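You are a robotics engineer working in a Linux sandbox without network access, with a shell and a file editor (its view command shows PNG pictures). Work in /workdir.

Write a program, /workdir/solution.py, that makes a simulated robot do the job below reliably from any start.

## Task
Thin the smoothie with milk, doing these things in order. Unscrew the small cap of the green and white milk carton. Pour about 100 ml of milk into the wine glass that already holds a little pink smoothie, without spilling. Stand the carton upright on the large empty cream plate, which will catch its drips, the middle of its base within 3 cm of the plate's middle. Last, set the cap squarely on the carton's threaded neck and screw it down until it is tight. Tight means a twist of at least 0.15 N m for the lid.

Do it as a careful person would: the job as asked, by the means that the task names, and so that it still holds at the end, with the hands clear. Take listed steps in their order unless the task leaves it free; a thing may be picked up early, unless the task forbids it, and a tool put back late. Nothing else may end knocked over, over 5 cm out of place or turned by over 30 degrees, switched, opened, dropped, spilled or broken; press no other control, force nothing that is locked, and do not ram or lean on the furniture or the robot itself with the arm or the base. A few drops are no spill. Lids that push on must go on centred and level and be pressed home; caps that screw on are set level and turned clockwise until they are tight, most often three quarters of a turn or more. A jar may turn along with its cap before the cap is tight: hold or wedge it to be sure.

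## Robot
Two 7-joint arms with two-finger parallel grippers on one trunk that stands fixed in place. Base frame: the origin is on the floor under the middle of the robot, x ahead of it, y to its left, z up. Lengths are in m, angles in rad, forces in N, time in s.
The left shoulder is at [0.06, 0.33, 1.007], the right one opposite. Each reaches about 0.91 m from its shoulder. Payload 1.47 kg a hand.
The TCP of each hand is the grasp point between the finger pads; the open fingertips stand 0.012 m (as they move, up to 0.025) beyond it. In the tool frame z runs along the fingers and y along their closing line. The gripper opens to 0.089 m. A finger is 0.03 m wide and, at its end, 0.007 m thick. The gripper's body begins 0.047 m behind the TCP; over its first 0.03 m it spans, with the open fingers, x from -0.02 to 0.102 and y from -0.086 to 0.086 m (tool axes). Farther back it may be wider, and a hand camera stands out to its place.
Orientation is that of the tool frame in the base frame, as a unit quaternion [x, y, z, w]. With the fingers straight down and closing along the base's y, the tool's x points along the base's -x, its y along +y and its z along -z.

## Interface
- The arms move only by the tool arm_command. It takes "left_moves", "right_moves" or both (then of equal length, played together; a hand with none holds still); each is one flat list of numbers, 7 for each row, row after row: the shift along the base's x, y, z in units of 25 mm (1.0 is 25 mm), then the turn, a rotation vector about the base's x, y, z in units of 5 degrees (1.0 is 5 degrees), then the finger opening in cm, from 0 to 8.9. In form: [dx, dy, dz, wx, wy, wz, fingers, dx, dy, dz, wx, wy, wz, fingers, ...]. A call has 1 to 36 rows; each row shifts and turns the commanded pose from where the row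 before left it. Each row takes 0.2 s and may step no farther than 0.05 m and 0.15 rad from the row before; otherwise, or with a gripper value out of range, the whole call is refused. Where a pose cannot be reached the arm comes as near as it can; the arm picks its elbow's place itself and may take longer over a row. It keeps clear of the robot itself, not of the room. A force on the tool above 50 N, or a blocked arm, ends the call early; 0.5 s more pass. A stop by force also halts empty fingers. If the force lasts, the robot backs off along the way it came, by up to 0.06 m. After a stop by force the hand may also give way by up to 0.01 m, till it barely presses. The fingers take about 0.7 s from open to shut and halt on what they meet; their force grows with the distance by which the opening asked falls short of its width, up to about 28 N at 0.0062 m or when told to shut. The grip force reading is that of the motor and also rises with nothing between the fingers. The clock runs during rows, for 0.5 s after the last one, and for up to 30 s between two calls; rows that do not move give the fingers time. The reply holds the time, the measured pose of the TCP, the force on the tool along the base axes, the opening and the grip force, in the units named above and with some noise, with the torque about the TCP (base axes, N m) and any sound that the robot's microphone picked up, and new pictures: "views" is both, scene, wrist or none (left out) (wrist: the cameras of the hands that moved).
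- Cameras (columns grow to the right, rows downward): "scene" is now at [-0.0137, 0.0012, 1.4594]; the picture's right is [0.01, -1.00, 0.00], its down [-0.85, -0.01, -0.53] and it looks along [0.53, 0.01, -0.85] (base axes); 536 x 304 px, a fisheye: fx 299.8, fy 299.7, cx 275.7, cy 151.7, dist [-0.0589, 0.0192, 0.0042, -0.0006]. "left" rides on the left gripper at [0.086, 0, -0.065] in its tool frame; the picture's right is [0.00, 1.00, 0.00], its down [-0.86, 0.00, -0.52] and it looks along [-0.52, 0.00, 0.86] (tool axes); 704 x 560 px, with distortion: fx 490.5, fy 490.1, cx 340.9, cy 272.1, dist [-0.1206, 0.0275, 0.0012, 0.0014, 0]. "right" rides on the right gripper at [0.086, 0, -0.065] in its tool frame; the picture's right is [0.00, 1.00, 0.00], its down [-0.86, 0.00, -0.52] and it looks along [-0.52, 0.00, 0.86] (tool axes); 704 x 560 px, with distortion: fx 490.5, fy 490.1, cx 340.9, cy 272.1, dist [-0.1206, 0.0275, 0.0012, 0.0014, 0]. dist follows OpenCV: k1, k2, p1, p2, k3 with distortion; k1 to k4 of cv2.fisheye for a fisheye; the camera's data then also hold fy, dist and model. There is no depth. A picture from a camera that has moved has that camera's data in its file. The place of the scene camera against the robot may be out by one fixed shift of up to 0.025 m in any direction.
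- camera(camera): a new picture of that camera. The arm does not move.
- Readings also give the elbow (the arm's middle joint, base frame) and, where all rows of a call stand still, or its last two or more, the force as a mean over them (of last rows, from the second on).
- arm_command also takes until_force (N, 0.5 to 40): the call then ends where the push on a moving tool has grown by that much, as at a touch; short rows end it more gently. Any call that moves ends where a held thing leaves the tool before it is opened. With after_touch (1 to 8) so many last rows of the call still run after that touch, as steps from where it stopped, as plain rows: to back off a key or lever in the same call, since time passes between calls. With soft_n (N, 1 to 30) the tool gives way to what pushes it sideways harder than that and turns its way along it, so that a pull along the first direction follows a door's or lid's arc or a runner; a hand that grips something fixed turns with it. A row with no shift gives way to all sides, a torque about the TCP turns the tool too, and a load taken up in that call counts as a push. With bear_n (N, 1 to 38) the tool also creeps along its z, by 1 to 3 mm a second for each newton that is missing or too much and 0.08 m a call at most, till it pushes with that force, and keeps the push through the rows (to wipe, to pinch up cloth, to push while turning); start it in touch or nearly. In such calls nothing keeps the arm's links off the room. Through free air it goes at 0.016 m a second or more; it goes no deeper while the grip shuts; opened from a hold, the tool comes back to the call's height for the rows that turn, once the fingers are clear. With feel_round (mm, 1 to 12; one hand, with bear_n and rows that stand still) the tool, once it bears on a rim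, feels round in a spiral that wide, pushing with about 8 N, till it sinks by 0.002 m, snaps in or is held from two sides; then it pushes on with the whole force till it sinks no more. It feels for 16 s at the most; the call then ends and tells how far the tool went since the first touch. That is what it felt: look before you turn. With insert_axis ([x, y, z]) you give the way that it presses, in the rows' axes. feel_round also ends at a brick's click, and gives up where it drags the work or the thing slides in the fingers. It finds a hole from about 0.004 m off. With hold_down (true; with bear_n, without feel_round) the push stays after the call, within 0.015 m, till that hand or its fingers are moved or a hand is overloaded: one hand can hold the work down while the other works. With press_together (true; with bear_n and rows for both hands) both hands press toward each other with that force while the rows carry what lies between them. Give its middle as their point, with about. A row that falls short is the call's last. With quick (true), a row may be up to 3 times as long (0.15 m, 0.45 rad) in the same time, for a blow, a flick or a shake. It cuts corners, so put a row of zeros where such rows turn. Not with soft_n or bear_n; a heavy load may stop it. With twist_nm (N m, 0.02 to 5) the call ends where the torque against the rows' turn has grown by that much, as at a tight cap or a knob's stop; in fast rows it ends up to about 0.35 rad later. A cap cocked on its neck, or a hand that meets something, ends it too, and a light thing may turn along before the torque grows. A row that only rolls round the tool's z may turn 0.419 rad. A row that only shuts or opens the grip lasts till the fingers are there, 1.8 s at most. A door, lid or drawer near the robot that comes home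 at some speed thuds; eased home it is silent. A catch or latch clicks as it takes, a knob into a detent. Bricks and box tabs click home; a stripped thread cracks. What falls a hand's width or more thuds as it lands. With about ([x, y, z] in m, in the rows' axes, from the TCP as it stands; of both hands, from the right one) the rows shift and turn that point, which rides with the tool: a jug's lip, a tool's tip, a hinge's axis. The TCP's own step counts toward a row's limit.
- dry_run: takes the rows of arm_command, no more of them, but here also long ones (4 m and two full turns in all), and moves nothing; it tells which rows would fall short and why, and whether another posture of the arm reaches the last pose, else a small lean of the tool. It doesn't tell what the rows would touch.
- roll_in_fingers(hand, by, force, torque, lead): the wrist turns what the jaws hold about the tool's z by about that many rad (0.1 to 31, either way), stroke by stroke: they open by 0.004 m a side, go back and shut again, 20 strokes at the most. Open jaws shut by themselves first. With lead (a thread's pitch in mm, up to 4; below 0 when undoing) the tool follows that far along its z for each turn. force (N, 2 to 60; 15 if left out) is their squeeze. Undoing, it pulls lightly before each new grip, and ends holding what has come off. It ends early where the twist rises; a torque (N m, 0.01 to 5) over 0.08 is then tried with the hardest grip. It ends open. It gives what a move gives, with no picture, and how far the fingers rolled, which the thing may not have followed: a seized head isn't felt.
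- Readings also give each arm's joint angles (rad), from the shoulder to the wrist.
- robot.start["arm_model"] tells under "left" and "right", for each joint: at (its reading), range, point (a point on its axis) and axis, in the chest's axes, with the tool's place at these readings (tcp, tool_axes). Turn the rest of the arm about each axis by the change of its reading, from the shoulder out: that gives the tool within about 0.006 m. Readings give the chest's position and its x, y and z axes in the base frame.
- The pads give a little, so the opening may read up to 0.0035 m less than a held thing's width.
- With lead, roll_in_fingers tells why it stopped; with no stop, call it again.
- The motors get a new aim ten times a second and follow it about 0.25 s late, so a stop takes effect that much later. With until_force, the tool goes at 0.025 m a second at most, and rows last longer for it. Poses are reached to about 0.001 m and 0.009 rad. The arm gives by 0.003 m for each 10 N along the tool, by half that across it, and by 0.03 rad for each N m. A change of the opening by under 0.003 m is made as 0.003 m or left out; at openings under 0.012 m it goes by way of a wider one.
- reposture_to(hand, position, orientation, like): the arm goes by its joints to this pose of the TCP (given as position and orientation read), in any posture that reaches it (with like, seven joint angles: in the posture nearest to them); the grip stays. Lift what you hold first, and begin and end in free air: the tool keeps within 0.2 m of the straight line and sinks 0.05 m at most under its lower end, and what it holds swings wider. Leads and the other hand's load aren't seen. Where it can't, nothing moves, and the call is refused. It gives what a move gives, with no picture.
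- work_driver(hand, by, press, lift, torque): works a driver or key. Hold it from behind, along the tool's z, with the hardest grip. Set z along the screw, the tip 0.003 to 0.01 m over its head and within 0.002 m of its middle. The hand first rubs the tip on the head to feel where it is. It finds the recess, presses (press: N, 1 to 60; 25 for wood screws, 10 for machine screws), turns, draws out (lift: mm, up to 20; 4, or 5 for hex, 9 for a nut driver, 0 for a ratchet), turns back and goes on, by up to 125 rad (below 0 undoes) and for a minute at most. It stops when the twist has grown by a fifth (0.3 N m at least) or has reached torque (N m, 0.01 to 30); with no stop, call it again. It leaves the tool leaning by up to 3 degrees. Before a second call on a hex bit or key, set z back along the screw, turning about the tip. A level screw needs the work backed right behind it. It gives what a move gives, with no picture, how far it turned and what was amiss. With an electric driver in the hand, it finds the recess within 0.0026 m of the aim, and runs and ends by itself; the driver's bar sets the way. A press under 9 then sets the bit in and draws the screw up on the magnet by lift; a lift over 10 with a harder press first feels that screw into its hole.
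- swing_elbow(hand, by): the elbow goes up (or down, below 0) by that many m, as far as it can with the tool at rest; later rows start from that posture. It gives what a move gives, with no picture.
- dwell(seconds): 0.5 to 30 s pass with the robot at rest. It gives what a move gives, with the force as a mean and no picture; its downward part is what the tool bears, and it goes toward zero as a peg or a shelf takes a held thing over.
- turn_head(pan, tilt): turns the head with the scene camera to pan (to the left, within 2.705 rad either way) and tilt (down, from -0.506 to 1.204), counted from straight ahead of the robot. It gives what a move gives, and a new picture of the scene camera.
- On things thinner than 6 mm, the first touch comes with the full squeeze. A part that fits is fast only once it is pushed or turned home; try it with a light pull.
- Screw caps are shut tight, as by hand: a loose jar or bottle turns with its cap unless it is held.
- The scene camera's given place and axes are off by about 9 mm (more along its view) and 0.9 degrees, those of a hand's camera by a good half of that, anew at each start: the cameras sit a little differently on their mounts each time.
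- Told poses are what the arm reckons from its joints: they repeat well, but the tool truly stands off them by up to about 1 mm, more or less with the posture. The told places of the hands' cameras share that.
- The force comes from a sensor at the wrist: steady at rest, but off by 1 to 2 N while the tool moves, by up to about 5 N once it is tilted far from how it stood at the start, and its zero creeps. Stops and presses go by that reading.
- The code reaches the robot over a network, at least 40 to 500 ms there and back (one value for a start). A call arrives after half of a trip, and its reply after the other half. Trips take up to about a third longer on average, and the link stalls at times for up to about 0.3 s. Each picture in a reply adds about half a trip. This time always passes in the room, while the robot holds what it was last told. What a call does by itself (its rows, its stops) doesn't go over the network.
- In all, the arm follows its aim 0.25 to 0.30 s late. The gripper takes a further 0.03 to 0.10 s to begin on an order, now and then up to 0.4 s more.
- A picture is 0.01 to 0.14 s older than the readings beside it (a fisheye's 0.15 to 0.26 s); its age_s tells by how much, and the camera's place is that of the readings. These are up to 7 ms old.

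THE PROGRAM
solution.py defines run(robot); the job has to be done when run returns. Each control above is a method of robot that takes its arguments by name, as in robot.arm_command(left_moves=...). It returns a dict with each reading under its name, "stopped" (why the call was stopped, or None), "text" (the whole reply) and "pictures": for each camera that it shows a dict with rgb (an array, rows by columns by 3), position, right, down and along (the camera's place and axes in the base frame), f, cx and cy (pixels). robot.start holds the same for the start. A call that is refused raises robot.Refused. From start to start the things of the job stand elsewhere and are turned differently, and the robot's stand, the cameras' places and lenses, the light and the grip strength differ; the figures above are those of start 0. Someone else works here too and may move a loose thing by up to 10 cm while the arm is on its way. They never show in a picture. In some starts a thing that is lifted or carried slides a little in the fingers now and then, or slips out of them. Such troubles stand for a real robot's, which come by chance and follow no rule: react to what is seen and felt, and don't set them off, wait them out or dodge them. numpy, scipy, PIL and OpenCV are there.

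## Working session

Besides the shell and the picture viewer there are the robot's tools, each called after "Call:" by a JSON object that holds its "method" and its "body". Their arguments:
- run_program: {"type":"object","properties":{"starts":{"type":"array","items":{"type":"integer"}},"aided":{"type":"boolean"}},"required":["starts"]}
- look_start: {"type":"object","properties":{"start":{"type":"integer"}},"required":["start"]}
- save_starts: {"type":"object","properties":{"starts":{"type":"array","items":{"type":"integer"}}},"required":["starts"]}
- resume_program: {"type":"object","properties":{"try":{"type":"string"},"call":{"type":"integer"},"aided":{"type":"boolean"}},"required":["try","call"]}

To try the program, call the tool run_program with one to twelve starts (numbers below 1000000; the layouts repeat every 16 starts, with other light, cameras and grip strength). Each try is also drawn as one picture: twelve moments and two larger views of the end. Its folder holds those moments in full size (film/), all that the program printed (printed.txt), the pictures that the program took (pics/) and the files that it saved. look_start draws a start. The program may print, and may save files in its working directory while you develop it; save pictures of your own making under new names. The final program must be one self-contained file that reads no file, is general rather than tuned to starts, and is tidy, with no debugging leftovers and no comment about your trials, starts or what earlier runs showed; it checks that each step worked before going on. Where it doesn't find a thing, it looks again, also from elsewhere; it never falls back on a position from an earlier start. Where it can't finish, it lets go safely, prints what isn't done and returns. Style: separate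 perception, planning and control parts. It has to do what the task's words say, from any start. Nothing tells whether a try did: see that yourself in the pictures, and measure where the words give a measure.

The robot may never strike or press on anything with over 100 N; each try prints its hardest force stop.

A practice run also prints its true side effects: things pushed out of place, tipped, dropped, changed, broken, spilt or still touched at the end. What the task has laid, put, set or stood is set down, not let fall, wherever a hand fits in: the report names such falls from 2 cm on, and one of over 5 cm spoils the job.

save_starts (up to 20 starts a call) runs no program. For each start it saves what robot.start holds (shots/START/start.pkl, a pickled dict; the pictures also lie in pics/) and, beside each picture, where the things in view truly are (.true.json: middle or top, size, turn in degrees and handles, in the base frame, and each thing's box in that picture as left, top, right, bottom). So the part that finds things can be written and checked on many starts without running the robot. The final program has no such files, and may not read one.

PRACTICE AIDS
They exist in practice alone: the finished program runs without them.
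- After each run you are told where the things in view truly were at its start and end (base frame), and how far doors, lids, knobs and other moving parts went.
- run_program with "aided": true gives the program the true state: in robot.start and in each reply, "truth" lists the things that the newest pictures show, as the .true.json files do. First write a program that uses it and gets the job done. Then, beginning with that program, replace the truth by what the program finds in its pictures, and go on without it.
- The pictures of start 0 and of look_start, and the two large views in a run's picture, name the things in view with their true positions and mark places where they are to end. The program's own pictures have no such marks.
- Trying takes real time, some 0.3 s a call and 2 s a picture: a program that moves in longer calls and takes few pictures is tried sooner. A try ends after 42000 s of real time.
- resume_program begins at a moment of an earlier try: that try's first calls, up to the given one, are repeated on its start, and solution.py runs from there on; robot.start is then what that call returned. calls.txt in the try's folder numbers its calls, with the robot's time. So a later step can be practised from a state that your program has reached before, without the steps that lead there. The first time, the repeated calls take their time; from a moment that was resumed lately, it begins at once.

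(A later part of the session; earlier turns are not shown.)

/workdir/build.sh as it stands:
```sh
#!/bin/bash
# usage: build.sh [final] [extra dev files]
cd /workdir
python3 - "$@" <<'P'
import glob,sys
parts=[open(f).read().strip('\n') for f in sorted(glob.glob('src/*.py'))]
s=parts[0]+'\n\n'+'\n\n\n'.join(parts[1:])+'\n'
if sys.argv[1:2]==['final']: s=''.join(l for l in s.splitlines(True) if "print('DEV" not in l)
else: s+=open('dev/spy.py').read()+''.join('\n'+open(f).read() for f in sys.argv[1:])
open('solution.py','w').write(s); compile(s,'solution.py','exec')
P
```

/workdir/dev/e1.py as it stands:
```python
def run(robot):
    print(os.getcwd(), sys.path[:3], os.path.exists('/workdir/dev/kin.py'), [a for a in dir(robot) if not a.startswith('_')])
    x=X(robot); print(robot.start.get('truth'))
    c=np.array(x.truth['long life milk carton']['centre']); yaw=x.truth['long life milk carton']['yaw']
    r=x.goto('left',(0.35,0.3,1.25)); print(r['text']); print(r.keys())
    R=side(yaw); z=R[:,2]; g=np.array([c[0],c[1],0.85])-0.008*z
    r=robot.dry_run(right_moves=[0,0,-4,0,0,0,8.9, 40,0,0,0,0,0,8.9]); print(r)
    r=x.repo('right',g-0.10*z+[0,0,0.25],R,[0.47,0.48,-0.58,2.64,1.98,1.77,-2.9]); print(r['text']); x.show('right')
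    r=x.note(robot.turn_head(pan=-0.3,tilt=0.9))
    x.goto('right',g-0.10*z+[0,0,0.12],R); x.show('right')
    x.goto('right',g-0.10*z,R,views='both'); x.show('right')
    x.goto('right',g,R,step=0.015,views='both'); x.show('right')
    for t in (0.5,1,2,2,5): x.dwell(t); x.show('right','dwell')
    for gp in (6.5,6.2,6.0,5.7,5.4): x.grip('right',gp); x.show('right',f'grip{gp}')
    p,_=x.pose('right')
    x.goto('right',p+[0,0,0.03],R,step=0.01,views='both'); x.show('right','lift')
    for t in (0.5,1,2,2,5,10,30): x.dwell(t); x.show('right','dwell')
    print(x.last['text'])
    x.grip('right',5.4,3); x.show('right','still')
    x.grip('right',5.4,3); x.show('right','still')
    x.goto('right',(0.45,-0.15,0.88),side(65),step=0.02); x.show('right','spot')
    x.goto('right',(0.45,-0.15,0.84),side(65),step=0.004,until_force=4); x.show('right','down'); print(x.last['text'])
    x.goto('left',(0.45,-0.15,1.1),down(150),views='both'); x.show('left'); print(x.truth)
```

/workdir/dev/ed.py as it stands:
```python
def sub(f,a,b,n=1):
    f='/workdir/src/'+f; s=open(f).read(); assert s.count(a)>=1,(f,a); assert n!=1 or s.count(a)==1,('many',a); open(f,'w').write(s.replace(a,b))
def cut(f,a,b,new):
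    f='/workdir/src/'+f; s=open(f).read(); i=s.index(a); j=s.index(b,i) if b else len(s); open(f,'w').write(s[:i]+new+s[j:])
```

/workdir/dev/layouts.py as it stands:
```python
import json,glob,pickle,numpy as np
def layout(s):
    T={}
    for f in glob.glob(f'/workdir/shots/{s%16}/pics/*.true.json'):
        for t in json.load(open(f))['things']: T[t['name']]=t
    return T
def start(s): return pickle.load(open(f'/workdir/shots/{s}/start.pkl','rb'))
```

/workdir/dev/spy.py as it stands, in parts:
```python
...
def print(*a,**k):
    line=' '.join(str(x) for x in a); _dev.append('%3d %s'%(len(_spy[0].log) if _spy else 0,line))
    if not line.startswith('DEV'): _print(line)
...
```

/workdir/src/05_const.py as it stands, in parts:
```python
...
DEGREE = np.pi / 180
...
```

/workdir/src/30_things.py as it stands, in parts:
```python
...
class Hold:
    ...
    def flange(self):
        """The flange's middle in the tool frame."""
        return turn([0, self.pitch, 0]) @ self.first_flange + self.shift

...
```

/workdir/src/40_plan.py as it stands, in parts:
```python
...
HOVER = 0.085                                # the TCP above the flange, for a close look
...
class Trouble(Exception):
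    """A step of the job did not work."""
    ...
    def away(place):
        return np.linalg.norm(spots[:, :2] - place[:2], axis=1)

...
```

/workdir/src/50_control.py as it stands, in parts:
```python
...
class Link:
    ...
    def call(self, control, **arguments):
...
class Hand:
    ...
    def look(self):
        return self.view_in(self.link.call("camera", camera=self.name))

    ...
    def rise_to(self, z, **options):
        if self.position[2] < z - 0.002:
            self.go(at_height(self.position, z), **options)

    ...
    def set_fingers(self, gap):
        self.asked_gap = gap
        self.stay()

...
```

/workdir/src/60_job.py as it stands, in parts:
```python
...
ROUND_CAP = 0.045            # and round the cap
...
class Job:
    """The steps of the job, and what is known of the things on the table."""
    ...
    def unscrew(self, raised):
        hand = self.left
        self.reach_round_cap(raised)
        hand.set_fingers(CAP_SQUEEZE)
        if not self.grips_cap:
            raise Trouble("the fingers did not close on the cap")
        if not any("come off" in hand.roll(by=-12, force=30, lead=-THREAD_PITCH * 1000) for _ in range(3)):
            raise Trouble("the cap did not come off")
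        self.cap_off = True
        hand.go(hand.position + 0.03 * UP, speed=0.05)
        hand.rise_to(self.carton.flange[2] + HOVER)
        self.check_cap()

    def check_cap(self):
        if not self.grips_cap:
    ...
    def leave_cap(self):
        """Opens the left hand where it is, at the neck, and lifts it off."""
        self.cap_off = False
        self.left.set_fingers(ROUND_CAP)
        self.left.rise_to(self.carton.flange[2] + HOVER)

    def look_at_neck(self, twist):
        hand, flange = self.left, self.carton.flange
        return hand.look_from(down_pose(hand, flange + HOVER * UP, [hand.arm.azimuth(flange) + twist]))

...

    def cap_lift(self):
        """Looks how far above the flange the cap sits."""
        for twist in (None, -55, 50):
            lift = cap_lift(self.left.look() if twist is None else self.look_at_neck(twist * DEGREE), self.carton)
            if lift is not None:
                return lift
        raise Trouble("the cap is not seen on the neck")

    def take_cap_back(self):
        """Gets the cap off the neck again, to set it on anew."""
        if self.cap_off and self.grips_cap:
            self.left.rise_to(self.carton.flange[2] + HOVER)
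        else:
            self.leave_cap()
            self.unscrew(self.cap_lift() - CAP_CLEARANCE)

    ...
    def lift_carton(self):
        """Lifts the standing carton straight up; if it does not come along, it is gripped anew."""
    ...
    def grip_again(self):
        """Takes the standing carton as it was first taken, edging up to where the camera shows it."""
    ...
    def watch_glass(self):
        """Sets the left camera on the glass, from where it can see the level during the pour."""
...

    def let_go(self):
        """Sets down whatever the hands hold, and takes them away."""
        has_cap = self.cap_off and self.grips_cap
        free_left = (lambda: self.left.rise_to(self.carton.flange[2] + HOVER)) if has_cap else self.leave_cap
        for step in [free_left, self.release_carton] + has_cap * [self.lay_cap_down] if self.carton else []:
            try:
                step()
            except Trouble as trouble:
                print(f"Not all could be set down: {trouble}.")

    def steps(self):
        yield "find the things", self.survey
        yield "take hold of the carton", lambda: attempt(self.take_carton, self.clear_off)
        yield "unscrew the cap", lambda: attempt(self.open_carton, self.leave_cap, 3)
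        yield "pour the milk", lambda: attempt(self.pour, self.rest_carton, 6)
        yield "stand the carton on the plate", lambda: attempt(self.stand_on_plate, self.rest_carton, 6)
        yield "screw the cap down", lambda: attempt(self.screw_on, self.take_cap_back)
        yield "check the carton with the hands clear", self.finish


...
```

```bash
cd /workdir; cat src/20_view.py src/30_things.py; cat dev/spy.py
```

```text
# ---------------------------------------------------------------------------
# Perception: pictures and outlines
# ---------------------------------------------------------------------------


class Camera:
    """What has been learnt about a hand's camera: its colour cast and its seat on the mount."""

    def __init__(self):
        self.gains = None
        self.mount_error = np.zeros(6)      # shift and turn, in the camera's own axes

    def balance(self, rgb):
        """Sets the colour gains so that the wooden table top has its usual colour."""
        pixels = rgb[::4, ::4].reshape(-1, 3).astype(float) + 1
        wood = (pixels[:, 0] > 1.1 * pixels[:, 1]) & (pixels[:, 1] > 1.45 * pixels[:, 2])
        self.gains = WOOD / np.median(pixels[wood], axis=0) if wood.mean() > 0.1 else None


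class View:
    """A picture from a hand's camera, and the way between its pixels and the base frame."""

    def __init__(self, picture, camera, tool_position, tool_axes, gap):
        if camera.gains is None:
            camera.balance(picture["rgb"])
        gains = np.ones(3) if camera.gains is None else camera.gains
        self.rgb = cv2.GaussianBlur((picture["rgb"] * gains).astype(np.float32), (0, 0), 0.8)
        self.camera, self.tool_position, self.tool_axes, self.gap = camera, tool_position, tool_axes, gap
        self.told_origin = np.array(picture["position"], float)
        self.told_frame = Rotation.from_matrix(
            np.column_stack([picture["right"], picture["down"], picture["along"]])).as_matrix()
        self.focal = np.array([picture["f"], picture.get("fy", picture["f"])])
        self.centre = np.array([picture["cx"], picture["cy"]])
        self.dist = np.array(picture.get("dist", np.zeros(5)), float)
        self.size = np.array(self.rgb.shape[1::-1])
        self.images = {}

    def pose(self, mount_error=None):
        error = self.camera.mount_error if mount_error is None else mount_error
        return self.told_origin + self.told_frame @ error[:3], self.told_frame @ turn(error[3:])

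    @property
    def origin(self):
        return self.pose()[0]

    def project(self, points, mount_error=None):
        origin, frame = self.pose(mount_error)
        p = (np.atleast_2d(points) - origin) @ frame
        x, y = np.clip(p[:, :2] / np.maximum(p[:, 2:], 1e-4), -3, 3).T
        k1, k2, p1, p2, k3 = self.dist
        r2 = x * x + y * y
        radial = 1 + r2 * (k1 + r2 * (k2 + r2 * k3))
        bent = np.column_stack([x * radial + 2 * p1 * x * y + p2 * (r2 + 2 * x * x),
                                y * radial + p1 * (r2 + 2 * y * y) + 2 * p2 * x * y])
        return bent * self.focal + self.centre

    def on_plane(self, pixels, point, normal=UP):
        """Where the rays of these pixels meet a plane."""
        flat = ((np.atleast_2d(pixels) - self.centre) / self.focal).reshape(-1, 1, 2)
        flat = cv2.undistortPoints(flat, np.eye(3), self.dist)[:, 0]
        origin, frame = self.pose()
        rays = np.column_stack([flat, np.ones(len(flat))]) @ frame.T
        return origin + rays * ((point - origin) @ normal / (rays @ normal))[:, None]

    def image(self, name):
        """A colour measure or a mask of the whole picture."""
        if name not in self.images:
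            made = self.unhidden() if name == "unhidden" else COLOURS[name](*cv2.split(self.rgb + 6))
            self.images[name] = made.astype(np.float32)
        return self.images[name]

    def unhidden(self):
        """The pixels that the hand's own fingers, and a cap between them, leave free."""
        free = np.ones(self.rgb.shape[:2], np.uint8)
        inner, tip = self.gap / 2, finger_reach(self.gap)
        finger = np.vstack([lattice([-0.016, 0.016], [inner - 0.001, inner + 0.009], [tip + 0.003, -0.035]),
                            lattice([-0.016, 0.016], [inner + 0.022], [tip - 0.026, -0.035]),
                            lattice([0.016], [inner + 0.045], [-0.03])])
        parts = [finger, finger * [1, -1, 1]]
        for part in parts if inner > CAP_RADIUS + 0.003 else [np.vstack(parts)]:
            pixels = self.project(self.tool_position + part @ self.tool_axes.T)
            cv2.fillConvexPoly(free, cv2.convexHull(pixels.astype(np.int32)), 0)
        dark = cv2.dilate((self.rgb.max(axis=2) < 60).astype(np.uint8), np.ones((7, 7)))
        beside = cv2.erode(free, np.ones((61, 61))) == 0
        return (free > 0) & ~(beside & (dark > 0) & (self.image("green") == 0))

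    def sample(self, name, pixels):
        """The named image at these pixels; 0 outside the picture."""
        values = ndimage.map_coordinates(self.image(name), pixels.reshape(-1, 2).T[::-1], order=1)
        return values.reshape(pixels.shape[:-1])

    def shows(self, name, points):
        """For each point, whether it has the named colour, and whether it is in sight at all."""
        pixels = self.project(points)
        seen = self.sample("unhidden", pixels) > 0.9
        return self.sample(name, pixels) * seen, seen

    def share(self, name, points):
        """The share of the points in sight that have the named colour."""
        has, seen = self.shows(name, points)
        return has.sum() / max(seen.sum(), 1)


COLOURS = {
    # masks
    "green": lambda r, g, b: (g > 1.2 * r) & (g > 1.08 * b),
    "wood": lambda r, g, b: (r > 1.15 * g) & (r < 1.6 * g) & (g > 1.55 * b),
    "cream": lambda r, g, b: (r < 1.17 * g) & (g < 1.08 * r) & (g < 1.3 * b) & (b < g) & (g > 120),
    "pink": lambda r, g, b: np.clip(np.min([4 * (b / g - 0.85), 4 * (r / g - 1.05), 8 * (b / r - 0.55)], axis=0), 0, 1),
    # measures that drop at the outline of a thing
    "greenness": lambda r, g, b: g - r,
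    "paleness": lambda r, g, b: b,
    "pinkness": lambda r, g, b: 300 * np.maximum(b / g, 0.92),
    "blueness": lambda r, g, b: 200 * np.clip(b * b / (r * g), 0.55, 1.1),
}


class Outline:
    """A level curve on a thing, across which a colour measure drops in the outward direction.

    A point counts while the cosine between its outward direction and its way to the camera
    lies within the bounds of side; at other times the thing itself hides or blurs that edge.
    """

    def __init__(self, points, outward, measure, side=(-1.0, 1.0), least_step=4.0):
        self.points, self.outward, self.measure = points, outward, measure
        self.side, self.least_step = side, least_step

    @classmethod
    def circle(cls, middle, radius, measure, n=48, **options):
        return cls(middle + ring(radius, n), ring(1.0, n), measure, **options)

    def on_side(self, eye):
        toward = (eye - self.points) * [1, 1, 0]
        cosine = np.sum(self.outward * toward, axis=1) / np.linalg.norm(toward, axis=1)
        return (cosine >= self.side[0] - 1e-6) & (cosine <= self.side[1] + 1e-6)

    def across(self, view, mount_error=None):
        """The curve's pixels, and its outward normals in the picture."""
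        pixels = view.project(self.points, mount_error)
        along = view.project(self.points + 1e-3 * np.cross(UP, self.outward), mount_error) - pixels
        return pixels, along[:, ::-1] * [-1, 1] / (np.linalg.norm(along, axis=1)[:, None] + 1e-9)

    def match(self, view, width, mount_error=None):
        """Looks for the edge across the curve, width pixels to either side.

        Gives the indices of the points that found one, the edge's pixels, the curve's
        normals there, and the number of points that were in sight.
        """
        pixels, normals = self.across(view, mount_error)
        offsets = np.arange(-width - 2, width + 3, dtype=float)
        lines = pixels[:, None] + offsets[:, None] * normals[:, None]
        profile = view.sample(self.measure, lines)
        free = view.sample("unhidden", lines) > 0.99
        drop = (profile[:, :-2] - profile[:, 2:]) * (free[:, :-2] & free[:, 2:])
        nearness = np.exp(-0.5 * (offsets[2:-2] / (0.8 * width)) ** 2)
        best = np.argmax(drop[:, 1:-1] * nearness, axis=1) + 1
        before, peak, after = (drop[np.arange(len(best)), best + k] for k in (-1, 0, 1))
        shift = offsets[best + 1] + 0.5 * (before - after) / np.minimum(before - 2 * peak + after, -1e-6)
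        in_sight = free[:, width + 2] & self.on_side(view.origin)
        found = np.flatnonzero(in_sight & (peak > self.least_step) & (peak >= np.maximum(before, after)))
        return found, pixels[found] + shift[found, None] * normals[found], normals[found], in_sight.sum()


def fit_outlines(views, model, guess, spread, slack, calibrate=False):
    """Adjusts the numbers of model(numbers) -> outlines till these lie on edges in the views.

    spread tells how far each number may be from its guess, and slack how far the outlines may
    be from their edges at first. With calibrate, the seat of the views' camera is adjusted too.
    Gives the numbers, the share of each outline that lies on an edge, and the camera's seat.
    """
    n = len(guess)
    x = np.array(guess, float)
    if calibrate:
        x = np.r_[x, views[0].camera.mount_error]
        guess, spread = np.r_[guess, np.zeros(6)], np.r_[spread, MOUNT_SPREAD]

    def seat(x):
        return x[n:] if calibrate else None

    def misses(x):
        outlines = model(x[:n])
        return [np.sum((view.project(outlines[k].points[found], seat(x)) - edges) * normals, axis=1)
                for view, k, _, found, edges, normals, _ in matches]

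    def cost(x):
        miss = np.concatenate([m / max(0.7, match[2] / 5) for m, match in zip(misses(x), matches)])
        return np.r_[0.5 * np.sign(miss) * np.sqrt(np.log1p(miss ** 2)), (x - guess) / spread]

    for part in (1.0, 0.6, 0.3, 0.1, 0.0):
        matches = []
        for view in views:
            width = max(3, round(part * slack * view.focal[0] / np.linalg.norm(x[:3] - view.origin)))
            matches += [(view, k, width, *outline.match(view, width, seat(x)))
                        for k, outline in enumerate(model(x[:n]))]
        x = least_squares(cost, x, x_scale=spread, max_nfev=12).x
    hits, in_sight = np.zeros((2, len(model(x[:n]))))
    for (_, k, *_, count), miss in zip(matches, misses(x)):
        hits[k] += np.sum(np.abs(miss) < 1.8)
        in_sight[k] += count
    return x[:n], hits / np.maximum(in_sight, 16), x[n:]
# ---------------------------------------------------------------------------
# Perception: finding the things
# ---------------------------------------------------------------------------

Carton = namedtuple("Carton", "flange yaw")

CELL = 0.005
GRID_X, GRID_Y = np.arange(0.15, 1.05, CELL), np.arange(-0.65, 0.65, CELL)
STENCIL = lattice(CELL * np.arange(-28, 29), CELL * np.arange(-28, 29), [0]).reshape(57, 57, 3)


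def band(inner, outer):
    radius = np.linalg.norm(STENCIL, axis=2)
    return (radius >= inner) & (radius <= outer)


class TopView:
    """One colour of several views, laid out on a level plane."""

    def __init__(self, views, name, z):
        self.cells = lattice(GRID_X, GRID_Y, [z])
        layers = np.array([view.shows(name, self.cells) for view in views], np.float32)
        self.has, self.seen = layers.sum(axis=0).reshape(2, len(GRID_X), len(GRID_Y))

    def mean(self, stencil, unseen=0.0):
        """The colour's mean under the stencil, set on each cell in turn."""
        has, seen = (cv2.filter2D(layer, -1, stencil.astype(np.float32) / stencil.sum(),
                                  borderType=cv2.BORDER_CONSTANT) for layer in (self.has, self.seen))
        missing = np.maximum(0.5 - seen, 0)
        return (has + missing * unseen) / (seen + missing)

    def peaks(self, score, least):
        """The indices of the few cells where a score is highest, best first."""
        score, tops = score.ravel().copy(), []
        while score.max() > least and len(tops) < 3:
            tops.append(score.argmax())
            score[np.linalg.norm(self.cells - self.cells[tops[-1]], axis=1) < 0.05] = least
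        return tops


def first_confirmed(candidates, views, fit):
    """The fits in single views of the first candidate that any view confirms."""
    for candidate in candidates:
        fits = [found for found in (fit([view], candidate) for view in views) if found is not None]
        if fits:
            return fits
    return []


def edge_pair(middle, heading, half, reach, n):
    """The points and the outward directions of two straight edges that lie opposite."""
    outward = np.repeat([level_dir(heading), -level_dir(heading)], n, axis=0)
    along = np.tile(np.linspace(-reach, reach, n), 2)[:, None] * level_dir(heading + np.pi / 2)
    return middle + half * outward + along, outward


def carton_outlines(numbers):
    """The long and the short edges of the green top, and the flange. A grip narrows the top."""
    flange, yaw, width = numbers[:3], numbers[3], numbers[4]
    return [Outline(*edge_pair(flange - 0.0012 * UP, yaw + np.pi / 2, width / 2, 0.039, 20), "greenness"),
            Outline(*edge_pair(flange - 0.0025 * UP, yaw, CARTON_LENGTH / 2 + 0.001, 0.025, 16),
                    "greenness", side=(-1.0, 0.0)),
            Outline.circle(flange, FLANGE_RADIUS, "paleness", side=(-0.3, 1.0), least_step=8.0)]


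def fit_carton(views, carton, slack=0.008, height_spread=0.004, calibrate=False):
    """The upright carton near the guess, or None. With calibrate the camera learns its seat."""
    numbers, shares, seat = fit_outlines(views, carton_outlines, [*carton.flange, carton.yaw, TOP_WIDTH],
                                         [0.01, 0.01, height_spread, 0.2, 0.0007], slack, calibrate)
    if shares[0] < 0.6 or shares[2] < 0.5:
        return None
    if calibrate:
        views[0].camera.mount_error = seat
    return Carton(numbers[:3], numbers[3])


def find_carton(views, floor):
    """The carton that stands upright at this level: a green rectangle with a white ring in it."""
    green = TopView(views, "green", floor + CARTON_HEIGHT)
    yaws, scores = np.arange(0, np.pi, 10 * DEGREE), []
    for yaw in yaws:
        beyond = np.maximum(np.abs(STENCIL @ level_dir(yaw)) - CARTON_LENGTH / 2,
                            np.abs(STENCIL @ level_dir(yaw + np.pi / 2)) - CARTON_WIDTH / 2)
        scores.append(green.mean(beyond < 0) - green.mean((beyond > 0) & (beyond < 0.02), unseen=0.5))
    best = np.argmax(scores, axis=0).ravel()
    candidates = [Carton(green.cells[i], yaws[best[i]]) for i in green.peaks(np.max(scores, axis=0), 0.35)]
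    fits = first_confirmed(candidates, views, lambda view, carton: fit_carton(view, carton, 0.012))
    return Carton(np.mean([fit.flange for fit in fits], axis=0), fits[0].yaw) if fits else None


def calibrate_on_carton(views, table):
    """Learns how a camera sits from its views of the carton from all sides; gives the carton."""
    found = [(view, single) for view in views if (single := find_carton([view], table))]
    if len(found) < 3:
        return None
    views, singles = zip(*found)
    marks = np.vstack([ring(0.04, 4), np.zeros(3)])
    seen = [view.project(single.flange + marks) for view, single in zip(views, singles)]
    guess = np.r_[at_height(singles[0].flange, table + CARTON_HEIGHT), np.zeros(6)]
    spread = np.r_[0.02, 0.02, 0.004, MOUNT_SPREAD]

    def cost(x):
        return np.r_[np.ravel([view.project(x[:3] + marks, x[3:]) for view in views] - np.array(seen)) / 2,
                     (x - guess) / spread]

    x = least_squares(cost, guess, x_scale=spread).x
    camera = views[0].camera
    before, camera.mount_error = camera.mount_error, x[3:]
    carton = fit_carton(views, Carton(x[:3], singles[0].yaw), 0.003, calibrate=True)
    if carton is None:
        camera.mount_error = before
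    return carton


def fit_plate(views, plate, least_share=0.6):
    """The middle of the plate's rim near the guess, or None."""
    numbers, shares, _ = fit_outlines(
        views, lambda x: [Outline.circle(x, PLATE_RADIUS, "paleness", n=90, least_step=12.0)],
        plate, [0.02, 0.02, 0.003], 0.015)
    inside = views[0].share("cream", numbers + ring(0.85 * PLATE_RADIUS))
    return numbers if min(shares[0], inside) > least_share else None


def find_plate(views, table):
    """The large empty plate: a cream disc with bare wood round it."""
    cream, wood = (TopView(views, name, table + PLATE_RIM) for name in ("cream", "wood"))
    score = cream.mean(band(0, PLATE_RADIUS)) * wood.mean(band(PLATE_RADIUS, PLATE_RADIUS + 0.02))
    fits = first_confirmed(cream.cells[cream.peaks(score, 0.3)], views, fit_plate)
    return np.mean(fits, axis=0) if fits else None


def bowl_radius(height):
    return np.interp(height, BOWL_HEIGHTS, BOWL_RADII)


def bowl_volume(low, high):
    """What the glass holds between two heights above the table."""
    return float(np.pi * np.mean(bowl_radius(np.linspace(low, high, 30)) ** 2) * (high - low) * 1e6)


def fit_pool(views, pool, table):
    """The middle of the smoothie's surface near the guess, or None."""
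    numbers, shares, _ = fit_outlines(
        views, lambda x: [Outline.circle(x, bowl_radius(x[2] - table), "pinkness", n=64, least_step=6.0)],
        pool, [0.02, 0.02, 0.004], 0.012)
    inner = numbers + np.vstack([ring(radius, 24) for radius in (0.008, 0.015, 0.022)])
    pink, seen = views[0].shows("pink", inner)
    return numbers if shares[0] > 0.45 and seen.mean() > 0.6 and pink[seen].mean() > 0.6 else None


def find_pool(views, table, height=POOL_GUESS):
    """The smoothie in the wine glass: a small, evenly pink disc well above the table."""
    pink = TopView(views, "pink", table + height)
    score = pink.mean(band(0, 0.028)) - pink.mean(band(0.036, 0.052), unseen=0.5)
    fits = first_confirmed(pink.cells[pink.peaks(score, 0.3)], views,
                           lambda view, pool: fit_pool(view, pool, table))
    return np.mean(fits, axis=0) if fits else None


def read_level(view, pool, table):
    """The height of the surface in the glass, which has not sunk below the pool's; or None."""
    heights = pool[2] + np.arange(-0.004, 0.03, 0.00025)
    steps = []
    for z in heights:
        edge = Outline.circle(at_height(pool, z), bowl_radius(z - table), "blueness", n=96, side=(0.6, 1.0))
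        pixels, normals = (part[edge.on_side(view.origin)] for part in edge.across(view))
        steps.append(np.median(view.sample("blueness", pixels - 1.5 * normals)
                               - view.sample("blueness", pixels + 1.5 * normals)))
    steps = ndimage.gaussian_filter1d(steps, 2)
    return heights[steps.argmax()] if steps.max() > 6 else None


def bare_table(views, table, carton, plate):
    """For each cell of the grid, how far it is from all but bare table, the carton and the plate."""
    wood = TopView(views, "wood", table)
    bare = wood.has > 0.5
    for place, radius in ((carton.flange, 0.085), (plate, PLATE_RADIUS + 0.025)):
        bare |= np.linalg.norm((wood.cells - place)[:, :2], axis=1).reshape(bare.shape) < radius
    bare = ~ndimage.binary_opening(~bare, np.ones((3, 3)))
    return ndimage.distance_transform_edt(np.pad(bare, 1))[1:-1, 1:-1] * CELL


def cap_lift(view, carton):
    """How far the cap's lower rim stands above the flange, or None if it is not seen there."""
    carton = fit_carton([view], carton)
    if carton is None:
        return None
    numbers, shares, _ = fit_outlines(
        [view], lambda x: [Outline.circle(x, CAP_RADIUS, "greenness", n=72, side=(0.2, 1.0))],
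        carton.flange + (CAP_CLEARANCE + 0.002) * UP, [0.0001, 0.0001, 0.004], 0.004)
    return numbers[2] - carton.flange[2] if shares[0] > 0.6 else None


class Hold:
    """How the carton sits in the side grip; the print on its near face tells when it slides."""

    LONG_SLIDE = np.array([-0.06, 0.0, 0.0])     # reckoned with when the print has slid out of sight

    def __init__(self, view, carton):
        self.view = view
        self.first_flange = view.tool_axes.T @ (carton.flange - view.tool_position)
        self.shift, self.pitch, self.lost = np.zeros(3), 0.0, False
        pixels, features = self.marks(view)
        forward = view.tool_axes[:, 2]
        face = view.on_plane(pixels, carton.flange - CARTON_LENGTH / 2 * forward, forward)
        face = (face - view.tool_position) @ view.tool_axes
        on_carton = np.abs(face[:, 1] - self.first_flange[1]) < CARTON_WIDTH / 2 - 0.002
        self.face, self.features = face[on_carton], features[on_carton]

    @staticmethod
    def marks(view):
        grey = cv2.normalize(view.rgb[..., 1], None, 0, 255, cv2.NORM_MINMAX).astype(np.uint8)
        points, features = cv2.SIFT_create(800, contrastThreshold=0.02).detectAndCompute(grey, None)
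        if features is None:
            return np.zeros((0, 2)), np.zeros((0, 128), np.float32)
        return np.array([point.pt for point in points]), features

    def slide_in(self, view):
        """The shift and the pitch since the grip was taken, or None if the print is not seen."""
        pixels, features = self.marks(view)
        if min(len(pixels), len(self.face)) < 12:
            return None
        matches = cv2.BFMatcher(crossCheck=True).match(self.features, features)
        face, pixels = self.face[[m.queryIdx for m in matches]], pixels[[m.trainIdx for m in matches]]

        def misses(x):
            moved = face @ turn([0, x[3], 0]).T + x[:3]
            return self.view.project(self.view.tool_position + moved @ self.view.tool_axes.T) - pixels

        starts = [np.r_[shift, 0] for shift in lattice(0.001 * np.arange(-80, 9), [0], 0.002 * np.arange(-6, 13))]
        x = max(starts, key=lambda x: np.sum(1 / (1 + misses(x) ** 2 @ [0.005, 0.005])))
        for softness in (15, 4):
            fit = least_squares(lambda x: np.r_[misses(x).ravel(), x[3] / 0.02], x, x_scale=[0.001] * 3 + [0.02],
                                bounds=([-0.09, -0.01, -0.03, -0.3], [0.02, 0.01, 0.04, 0.3]),
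                                loss="cauchy", f_scale=softness)
            x = fit.x
        agreeing = pixels[np.linalg.norm(misses(x), axis=1) < 6]
        return x if len(np.unique(agreeing // 8, axis=0)) >= 12 and not fit.active_mask.any() else None

    def follow(self, view):
        slide = self.slide_in(view)
        self.lost = slide is None
        self.shift, self.pitch = (self.LONG_SLIDE, 0.0) if self.lost else (slide[:3], slide[3])

    @property
    def flange(self):
        """The flange's middle in the tool frame."""
        return turn([0, self.pitch, 0]) @ self.first_flange + self.shift

    @property
    def base(self):
        """The middle of the carton's base in the tool frame."""
        return self.flange - turn([0, self.pitch, 0]) @ [CARTON_HEIGHT, 0, 0]

    @property
    def lip(self):
        """Where the milk leaves the neck when the hand is rolled to the left, in the tool frame."""
        return self.flange + [NECK_HEIGHT, -BORE_RADIUS, 0]

    @property
    def sound(self):
        """Whether the carton still sits about as it was gripped."""
        return not self.lost and np.linalg.norm(self.shift) < 0.016 and abs(self.pitch) < 7 * DEGREE


import pickle as _pk, time as _time, sys as _sys, traceback as _tb
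np.set_printoptions(precision=4,suppress=True,linewidth=200)
class Spy:
    """dev only: records replies"""
    def __init__(s,robot):
        s._r=robot; s.start=robot.start; s.Refused=robot.Refused; s.log=[]; s.t=_time.time(); s.t0=s.t; s.lines=[]; s._note('start',{},robot.start,0,0)
    def _note(s,name,kw,r,think,wall):
        f=_sys._getframe(); names=[]
        while f:
            if type(f.f_locals.get('self')).__name__=='Job' and not f.f_code.co_name.startswith('<'): names.append(f.f_code.co_name)
            f=f.f_back
        tag='/'.join(names[::-1])
        e={k:v for k,v in r.items() if k not in('text','pictures')}
        e['pics']={c:{k:(v if k!='rgb' else cv2.imencode('.png',v)[1]) for k,v in p.items()} for c,p in (r.get('pictures') or {}).items()}
        s.log.append(dict(call=name,kw=kw,tag=tag,reply=e,text=r.get('text','') if name!='camera' else '',think=think,wall=wall))
    def __getattr__(s,name):
        def f(**kw):
            t=_time.time()
            try: r=getattr(s._r,name)(**kw)
            except s.Refused as e:
                print('REFUSED',name,e,{k:v for k,v in kw.items() if 'moves' not in k}); raise
            t1=_time.time(); s._note(name,kw,r,t-s.t,t1-t); s.t=_time.time(); return r
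        return f
    def save(s): _pk.dump(s.log,open('log.pkl','wb')); print('DEV wall %.0f'%(_time.time()-s.t0))
_print=print; _dev=[]; _spy=[]
def print(*a,**k):
    line=' '.join(str(x) for x in a); _dev.append('%3d %s'%(len(_spy[0].log) if _spy else 0,line))
    if not line.startswith('DEV'): _print(line)
_run=run
def run(robot):
    spy=Spy(robot); _spy.append(spy)
    try: _run(spy)
    finally: spy.save(); open('dev.txt','w').write('\n'.join(_dev)+'\n')
```

```bash
cd /workdir; cat dev/ed.py; cat dev/dv.py; ls runs | tail -20; ls shots | head -3; cat shots/0/pics/*scene*.true.json 2>/dev/null | head -c 2500
```

```text
def sub(f,a,b,n=1):
    f='/workdir/src/'+f; s=open(f).read(); assert s.count(a)>=1,(f,a); assert n!=1 or s.count(a)==1,('many',a); open(f,'w').write(s.replace(a,b))
def cut(f,a,b,new):
    f='/workdir/src/'+f; s=open(f).read(); i=s.index(a); j=s.index(b,i) if b else len(s); open(f,'w').write(s[:i]+new+s[j:])
import sys,re,glob
# compact dev.txt
for d in sorted(glob.glob(f'/workdir/runs/{sys.argv[1]}_start*'),key=lambda s:int(s.split('start')[-1])):
    if len(sys.argv)>2 and d.split('start')[-1] not in sys.argv[2:]: continue
    out=[];last=None
    for l in open(d+'/dev.txt'):
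        n,l=l.strip().split(' ',1); l=l.replace('DEV ','')
        v=[float(x) for x in re.findall(r'-?\d+\.?\d*(?:e-?\d+)?',l.replace('float64',''))]
        if l.startswith('hold'):
            cur=(round(v[0]*1e3),round(v[2]*1e3),round(v[3]*57.3),'LOST' in l)
            if last is None or max(abs(a-b) for a,b in zip(cur,last))>1 or cur[3]!=last[3]:
                if last is not None or any(cur): out.append(f'@{n}:hold{cur[:3]}'+'LOST'*cur[3])
                last=cur
        elif l.startswith('top slide'): out.append('top%+.0f'%(v[0]*1e3)+(' HIGH' if v[1]>0.05 else '')+' milk%.0f'%v[-1])
        elif l.startswith('touched'): out.append('tch(%.1f)'%(v[2]*1e3))
        elif l.startswith('touch'): out.append('z%.1f/%.1f'%((v[0]-0.9525)*1e3,(v[3]-0.9525)*1e3))
        elif l.startswith('seated'): out.append('seat(%.1f,%.1f,%.1f)'%tuple(x*1e3 for x in v[:3]))
        elif l.startswith('lift'): out.append('lift%.1f'%(v[0]*1e3)+('' if 'True' in l else ' LOOSE'))
        elif l.startswith(('glass','plate')): out+=[l[:5]+' moved %.3f'%v[-1]]*(v[-1]>0.015)
        elif l.startswith('to plate'): out+=['HIGHplate']*(v[0]>0.07)+['slant%.0f'%v[1]]*(abs(v[1]-3)>1)
        elif l.startswith('set down'): out.append('down%.0f'%((v[2]-0.76)*1e3))
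        elif l.startswith('poured'): out.append('poured%.0f'%v[0])
        elif l.startswith(('pour','Done','wall')): pass
        elif l.startswith('final'): out+=['FINAL?']*('None' in l)
        else: out.append(f'@{n}:'+l[:70])
    print(d.split('start')[-1],' '.join(out))
011_start22
011_start23
011_start24
011_start26
011_start28
011_start30
011_start31
011_start41
012_start1
012_start10
012_start11
012_start13
012_start22
012_start23
012_start3
012_start31
012_start4
012_start41
012_start5
012_start8
0
1
10
{"time_s": 0.0, "things": [{"name": "long life milk carton", "centre": [0.659, -0.075, 0.861], "size": [0.09, 0.061, 0.203], "yaw": 97.0, "tilt": 0, "foot_top_z": [0.76, 0.963], "box": [296, 40, 336, 100]}, {"name": "wine glass", "centre": [0.861, 0.124, 0.86], "size": [0.077, 0.077, 0.2], "yaw": 54.0, "tilt": 0, "foot_top_z": [0.76, 0.959], "box": [238, 3, 264, 60]}, {"name": "side plate", "centre": [0.51, 0.201, 0.77], "size": [0.2, 0.197, 0.02], "yaw": -116.0, "tilt": 0, "foot_top_z": [0.76, 0.78], "box": [185, 98, 253, 154]}, {"name": "lid", "centre": [0.659, -0.075, 0.961], "size": [0.027, 0.027, 0.011], "yaw": 97.0, "tilt": 0, "foot_top_z": [0.955, 0.966], "box": [311, 40, 322, 49]}]}
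```

```bash
cd /workdir/dev; cat > /tmp/e.py <<'E'
import sys; sys.path.insert(0,'/workdir/dev')
from ed import *
f='60_job.py'
cut(f,'    def cap_lift(self):','    def take_cap_back','''    def cap_lift(self):
        """Looks how far above the flange the cap sits, from other sides too if need be."""
        lift = cap_lift(self.left.look(), self.carton)
        for twist in (-55, 50):
            if lift is None:
                lift = cap_lift(self.look_at_neck(twist * DEGREE), self.carton)
        if lift is None:
            raise Trouble("the cap is not seen on the neck")
        return lift

''')
cut(f,'    def let_go(self):','    def steps','''    def let_go(self):
        """Sets down whatever the hands hold, and takes them away."""
        if self.carton is None:
            return
        if self.cap_off and self.grips_cap:
            steps = self.lift_left_hand, self.release_carton, self.lay_cap_down
        else:
            steps = self.leave_cap, self.release_carton
        for step in steps:
            try:
                step()
            except Trouble as trouble:
                print(f"Not all could be set down: {trouble}.")

''')
sub(f,'''        hand.rise_to(self.carton.flange[2] + HOVER)
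        self.check_cap()

    def check_cap''','''        self.lift_left_hand()
        self.check_cap()

    def lift_left_hand(self):
        self.left.rise_to(self.carton.flange[2] + HOVER)

    def check_cap''')
sub(f,'''        self.left.set_fingers(ROUND_CAP)
        self.left.rise_to(self.carton.flange[2] + HOVER)
''','''        self.left.set_fingers(ROUND_CAP)
        self.lift_left_hand()
''')
sub(f,'''        if self.cap_off and self.grips_cap:
            self.left.rise_to(self.carton.flange[2] + HOVER)
''','''        if self.cap_off and self.grips_cap:
            self.lift_left_hand()
''')
E
python3 /tmp/e.py
cat > weigh.py <<'E'
_sd=Job.set_down
def _f(self): return self.link.call('dwell',seconds=4)['right_ft_force'][2]
def set_down(self,floor):
    a=_f(self); _sd(self,floor); b=_f(self); print('DEV weight %.3f'%(b-a))
Job.set_down=set_down
_pour=Job.pour
def pour(self):
    if not hasattr(self,'_w'):
        self._w=1; self.watch_glass(); self.lift_carton(); self.set_down(self.table); self.grip_again()
    _pour(self)
Job.pour=pour
E
cd ..; ./build.sh dev/weigh.py; python3 dev/mock.py 0 2>&1 | tail -5
```

```text
0 t 235 calls 83 pics 44 margins 0.15 0.40 near 0.12 cpu 1 
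   DEV top slide 0.0 lift 0.035 spot [ 0.485 -0.11   0.76 ] milk 330.0 
   DEV to plate: lift 0.06 slant 3.000000000000001
```

Call:
{"method": "run_program", "body": {"starts": [32,33,34,35,36,37,38,39,40,45,46,47]}}

```text
start 32: the program ran to its end; ended at 321 s after 139 calls; force stops 0; side effects: none; picture: runs/013_start32/film.png
truly, at the start (base frame, m): long life milk carton middle [0.659, -0.075, 0.861], turned 97.0 degrees; wine glass middle [0.861, 0.124, 0.86], turned 54.0 degrees; side plate middle [0.51, 0.201, 0.77], turned -115.0 degrees; lid middle [0.659, -0.075, 0.961], turned 97.0 degrees
truly, at the end (base frame, m): long life milk carton middle [0.508, 0.2, 0.868], turned -166.0 degrees; wine glass middle [0.861, 0.124, 0.86], turned 54.0 degrees; side plate middle [0.51, 0.201, 0.77], turned -116.0 degrees; lid middle [0.508, 0.2, 0.967], turned -98.0 degrees; sponge middle [0.705, 0.375, 0.776]
Done: about 103 ml poured, the carton stands on the plate, and its cap is tight.

start 33: the program ran to its end; ended at 316 s after 144 calls; force stops 0; side effects: none; picture: runs/013_start33/film.png
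truly, at the start (base frame, m): long life milk carton middle [0.518, -0.283, 0.861], turned 137.0 degrees; wine glass middle [0.813, 0.037, 0.86], turned 27.0 degrees; side plate middle [0.459, 0.347, 0.77], turned 8.0 degrees; lid middle [0.518, -0.283, 0.961], turned 137.0 degrees
truly, at the end (base frame, m): long life milk carton middle [0.458, 0.346, 0.868], turned -156.0 degrees; wine glass middle [0.813, 0.037, 0.86], turned 27.0 degrees; side plate middle [0.459, 0.347, 0.77], turned 8.0 degrees; lid middle [0.458, 0.346, 0.967], turned -78.0 degrees; sponge middle [0.655, 0.325, 0.776]; paper straw middle [0.745, 0.385, 0.868], turned 145.0 degrees; paper straw middle [0.752, 0.391, 0.868], turned 134.0 degrees; paper straw middle [0.772, 0.336, 0.868], turned -84.0 degrees; paper straw middle [0.785, 0.34, 0.868], turned -50.0 degrees; paper straw middle [0.792, 0.346, 0.868], turned -37.0 degrees; paper straw middle [0.792, 0.387, 0.868], turned 48.0 degrees; glass of straws middle [0.769, 0.366, 0.835], turned -90.0 degrees; paper straw middle [0.797, 0.353, 0.868], turned -26.0 degrees; paper straw middle [0.798, 0.376, 0.868], turned 15.0 degrees; paper straw middle [0.8, 0.362, 0.868], turned -14.0 degrees
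Done: about 109 ml poured, the carton stands on the plate, and its cap is tight.

start 34: the program ran to its end; ended at 314 s after 140 calls; force stops 0; side effects: none; picture: runs/013_start34/film.png
truly, at the start (base frame, m): long life milk carton middle [0.409, -0.088, 0.861], turned -164.0 degrees; wine glass middle [0.78, 0.011, 0.86], turned -101.0 degrees; side plate middle [0.387, 0.136, 0.77], turned -100.0 degrees; lid middle [0.409, -0.088, 0.961], turned -164.0 degrees
truly, at the end (base frame, m): long life milk carton middle [0.386, 0.137, 0.868], turned -161.0 degrees; wine glass middle [0.78, 0.011, 0.86], turned -101.0 degrees; side plate middle [0.387, 0.136, 0.77], turned -100.0 degrees; lid middle [0.386, 0.137, 0.967], turned -106.0 degrees; sponge middle [0.605, 0.275, 0.776]
Done: about 99 ml poured, the carton stands on the plate, and its cap is tight.

start 35: the program ran to its end; ended at 318 s after 138 calls; force stops 0; side effects: none; picture: runs/013_start35/film.png
truly, at the start (base frame, m): long life milk carton middle [0.48, -0.292, 0.861], turned 31.0 degrees; wine glass middle [0.584, -0.141, 0.86], turned -75.0 degrees; side plate middle [0.424, 0.205, 0.77], turned -77.0 degrees; lid middle [0.48, -0.292, 0.961], turned 31.0 degrees
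truly, at the end (base frame, m): long life milk carton middle [0.421, 0.203, 0.868], turned 21.0 degrees; wine glass middle [0.584, -0.141, 0.86], turned -75.0 degrees; side plate middle [0.424, 0.205, 0.77], turned -77.0 degrees; lid middle [0.421, 0.203, 0.967], turned 77.0 degrees; sponge middle [0.605, 0.275, 0.776]; paper straw middle [0.695, 0.335, 0.868], turned 145.0 degrees; paper straw middle [0.722, 0.286, 0.868], turned -84.0 degrees; paper straw middle [0.702, 0.341, 0.868], turned 134.0 degrees; paper straw middle [0.735, 0.29, 0.868], turned -50.0 degrees; paper straw middle [0.742, 0.296, 0.868], turned -37.0 degrees; paper straw middle [0.747, 0.303, 0.868], turned -26.0 degrees; glass of straws middle [0.719, 0.316, 0.835], turned -90.0 degrees; paper straw middle [0.75, 0.312, 0.868], turned -14.0 degrees; paper straw middle [0.742, 0.337, 0.868], turned 48.0 degrees; paper straw middle [0.748, 0.326, 0.868], turned 15.0 degrees
Done: about 102 ml poured, the carton stands on the plate, and its cap is tight.

start 36: the program ran to its end; ended at 342 s after 151 calls; force stops 0; side effects: none; picture: runs/013_start36/film.png
truly, at the start (base frame, m): long life milk carton middle [0.585, -0.069, 0.861], turned 151.0 degrees; wine glass middle [0.71, -0.006, 0.86], turned -135.0 degrees; side plate middle [0.528, 0.343, 0.77], turned 88.0 degrees; lid middle [0.585, -0.069, 0.961], turned 151.0 degrees
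truly, at the end (base frame, m): long life milk carton middle [0.527, 0.342, 0.868], turned -161.0 degrees; wine glass middle [0.71, -0.006, 0.86], turned -135.0 degrees; side plate middle [0.528, 0.343, 0.77], turned 88.0 degrees; lid middle [0.527, 0.342, 0.967], turned -79.0 degrees; sponge middle [0.705, 0.325, 0.776]; paper straw middle [0.795, 0.385, 0.868], turned 145.0 degrees; paper straw middle [0.802, 0.391, 0.868], turned 134.0 degrees; paper straw middle [0.822, 0.336, 0.868], turned -84.0 degrees; paper straw middle [0.835, 0.339, 0.868], turned -50.0 degrees; paper straw middle [0.842, 0.346, 0.868], turned -37.0 degrees; paper straw middle [0.842, 0.387, 0.868], turned 48.0 degrees; glass of straws middle [0.819, 0.366, 0.835], turned -90.0 degrees; paper straw middle [0.847, 0.353, 0.868], turned -26.0 degrees; paper straw middle [0.85, 0.362, 0.868], turned -14.0 degrees; paper straw middle [0.848, 0.376, 0.868], turned 15.0 degrees
Trying again: the right hand did not get to its place (stopped in row 6 (right hand): the held thing left the tool; the commanded pose is now the measured one).
Done: about 104 ml poured, the carton stands on the plate, and its cap is tight.

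start 37: the program ran to its end; ended at 324 s after 160 calls; force stops 1, the hardest at 83 N; side effects: milk/cap is still touched; picture: runs/013_start37/film.png
truly, at the start (base frame, m): long life milk carton middle [0.433, -0.31, 0.861], turned 81.0 degrees; wine glass middle [0.771, -0.079, 0.86], turned -161.0 degrees; side plate middle [0.499, 0.056, 0.77], turned -49.0 degrees; lid middle [0.433, -0.31, 0.961], turned 81.0 degrees
truly, at the end (base frame, m): long life milk carton middle [0.499, 0.058, 0.868], turned -174.0 degrees; wine glass middle [0.771, -0.079, 0.86], turned -161.0 degrees; side plate middle [0.499, 0.056, 0.77], turned -49.0 degrees; lid middle [0.463, 0.096, 1.051], turned 157.0 degrees; sponge middle [0.605, 0.275, 0.776]; paper straw middle [0.747, 0.303, 0.868], turned -26.0 degrees; paper straw middle [0.75, 0.312, 0.868], turned -14.0 degrees; glass of straws middle [0.719, 0.316, 0.835], turned -90.0 degrees; paper straw middle [0.748, 0.326, 0.868], turned 15.0 degrees; paper straw middle [0.742, 0.337, 0.868], turned 48.0 degrees
The carton slid in the fingers; it is gripped anew.
Trying again: the left hand felt nothing under it.
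Trying again: the left hand felt nothing under it.
Trying again: the left hand felt nothing under it.
Stopped: the left hand felt nothing under it. Not done: screw the cap down, check the carton with the hands clear.
Not all could be set down: the left hand did not get to its place (stopped in row 5 (right hand): the force on the tool passed its limit at 83 N (the readings are from after the stop) (hand on the other arm); the commanded pose is now the measured one).

start 38: the program ran to its end; ended at 297 s after 142 calls; force stops 0; side effects: none; picture: runs/013_start38/film.png
truly, at the start (base frame, m): long life milk carton middle [0.603, -0.206, 0.861], turned 178.0 degrees; wine glass middle [0.793, 0.138, 0.86], turned 0.0 degrees; side plate middle [0.52, 0.177, 0.77], turned 116.0 degrees; lid middle [0.603, -0.206, 0.961], turned 178.0 degrees
truly, at the end (base frame, m): long life milk carton middle [0.52, 0.175, 0.868], turned -168.0 degrees; wine glass middle [0.793, 0.138, 0.86], turned 0.0 degrees; side plate middle [0.52, 0.177, 0.77], turned 116.0 degrees; lid middle [0.52, 0.175, 0.967], turned -98.0 degrees; sponge middle [0.705, 0.275, 0.776]; paper straw middle [0.795, 0.335, 0.868], turned 145.0 degrees; paper straw middle [0.822, 0.286, 0.868], turned -84.0 degrees; paper straw middle [0.802, 0.341, 0.868], turned 134.0 degrees; paper straw middle [0.835, 0.289, 0.868], turned -50.0 degrees; paper straw middle [0.842, 0.296, 0.868], turned -37.0 degrees; paper straw middle [0.847, 0.303, 0.868], turned -26.0 degrees; glass of straws middle [0.819, 0.316, 0.835], turned -90.0 degrees; paper straw middle [0.85, 0.312, 0.868], turned -14.0 degrees; paper straw middle [0.842, 0.337, 0.868], turned 48.0 degrees;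 paper straw middle [0.848, 0.326, 0.868], turned 15.0 degrees
Done: about 106 ml poured, the carton stands on the plate, and its cap is tight.

start 39: the program ran to its end; ended at 315 s after 139 calls; force stops 0; side effects: none; picture: runs/013_start39/film.png
truly, at the start (base frame, m): long life milk carton middle [0.481, -0.241, 0.861], turned -74.0 degrees; wine glass middle [0.811, 0.104, 0.86], turned -124.0 degrees; side plate middle [0.508, 0.267, 0.77], turned 166.0 degrees; lid middle [0.481, -0.241, 0.961], turned -74.0 degrees
truly, at the end (base frame, m): long life milk carton middle [0.508, 0.266, 0.868], turned 18.0 degrees; wine glass middle [0.811, 0.104, 0.86], turned -124.0 degrees; side plate middle [0.508, 0.267, 0.77], turned 166.0 degrees; lid middle [0.508, 0.266, 0.967], turned 91.0 degrees; sponge middle [0.705, 0.375, 0.776]; paper straw middle [0.795, 0.435, 0.868], turned 145.0 degrees; paper straw middle [0.823, 0.386, 0.868], turned -84.0 degrees; paper straw middle [0.802, 0.441, 0.868], turned 134.0 degrees; paper straw middle [0.835, 0.389, 0.868], turned -50.0 degrees; paper straw middle [0.842, 0.396, 0.868], turned -37.0 degrees
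Done: about 117 ml poured, the carton stands on the plate, and its cap is tight.

start 40: the program ran to its end; ended at 313 s after 134 calls; force stops 0; side effects: none; picture: runs/013_start40/film.png
truly, at the start (base frame, m): long life milk carton middle [0.411, -0.163, 0.861], turned 128.0 degrees; wine glass middle [0.77, 0.199, 0.86], turned -86.0 degrees; side plate middle [0.481, 0.088, 0.77], turned 90.0 degrees; lid middle [0.411, -0.163, 0.961], turned 128.0 degrees
truly, at the end (base frame, m): long life milk carton middle [0.482, 0.087, 0.868], turned -171.0 degrees; wine glass middle [0.77, 0.199, 0.86], turned -86.0 degrees; side plate middle [0.481, 0.088, 0.77], turned 90.0 degrees; lid middle [0.482, 0.087, 0.967], turned -112.0 degrees; sponge middle [0.655, 0.325, 0.776]
Done: about 93 ml poured, the carton stands on the plate, and its cap is tight.

start 45: the program ran to its end; ended at 309 s after 138 calls; force stops 0; side effects: none; picture: runs/013_start45/film.png
truly, at the start (base frame, m): long life milk carton middle [0.554, -0.149, 0.861], turned 82.0 degrees; wine glass middle [0.755, -0.072, 0.86], turned -116.0 degrees; side plate middle [0.508, 0.057, 0.77], turned 144.0 degrees; lid middle [0.554, -0.149, 0.961], turned 82.0 degrees
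truly, at the end (base frame, m): long life milk carton middle [0.509, 0.056, 0.868], turned -174.0 degrees; wine glass middle [0.755, -0.072, 0.86], turned -116.0 degrees; side plate middle [0.508, 0.057, 0.77], turned 144.0 degrees; lid middle [0.509, 0.056, 0.967], turned -112.0 degrees; sponge middle [0.655, 0.275, 0.776]; paper straw middle [0.772, 0.286, 0.868], turned -84.0 degrees; paper straw middle [0.745, 0.335, 0.868], turned 145.0 degrees; paper straw middle [0.785, 0.29, 0.868], turned -50.0 degrees; paper straw middle [0.752, 0.341, 0.868], turned 134.0 degrees
Done: about 121 ml poured, the carton stands on the plate, and its cap is tight.

start 46: the program ran to its end; ended at 307 s after 144 calls; force stops 0; side effects: none; picture: runs/013_start46/film.png
truly, at the start (base frame, m): long life milk carton middle [0.447, -0.312, 0.861], turned -163.0 degrees; wine glass middle [0.77, 0.1, 0.86], turned -23.0 degrees; side plate middle [0.515, 0.014, 0.77], turned -67.0 degrees; lid middle [0.447, -0.312, 0.961], turned -163.0 degrees
truly, at the end (base frame, m): long life milk carton middle [0.515, 0.015, 0.868], turned -178.0 degrees; wine glass middle [0.77, 0.1, 0.86], turned -23.0 degrees; side plate middle [0.515, 0.014, 0.77], turned -67.0 degrees; lid middle [0.515, 0.015, 0.967], turned -118.0 degrees; sponge middle [0.655, 0.275, 0.776]; shot glass of chia seeds middle [0.728, -0.208, 0.798], turned -90.0 degrees; paper straw middle [0.772, 0.286, 0.868], turned -84.0 degrees
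Done: about 101 ml poured, the carton stands on the plate, and its cap is tight.

start 47: the program ran to its end; ended at 373 s after 166 calls; force stops 0; side effects: none; picture: runs/013_start47/film.png
truly, at the start (base frame, m): long life milk carton middle [0.568, -0.404, 0.861], turned 84.0 degrees; wine glass middle [0.784, 0.063, 0.86], turned 169.0 degrees; side plate middle [0.487, 0.013, 0.77], turned 114.0 degrees; lid middle [0.568, -0.404, 0.961], turned 84.0 degrees
truly, at the end (base frame, m): long life milk carton middle [0.486, 0.013, 0.868], turned -177.0 degrees; wine glass middle [0.784, 0.063, 0.86], turned 169.0 degrees; side plate middle [0.487, 0.013, 0.77], turned 114.0 degrees; lid middle [0.486, 0.013, 0.967], turned -112.0 degrees; sponge middle [0.655, 0.275, 0.776]
truly, parts that move: blender speed dial turns from 0 (shut) to 90 (open) degrees: 0 at the start, 0 to 0 on the way, 0 at the end
Trying again: the carton slid in the fingers.
The carton slid in the fingers; it is gripped anew.
Done: about 99 ml poured, the carton stands on the plate, and its cap is tight.
```

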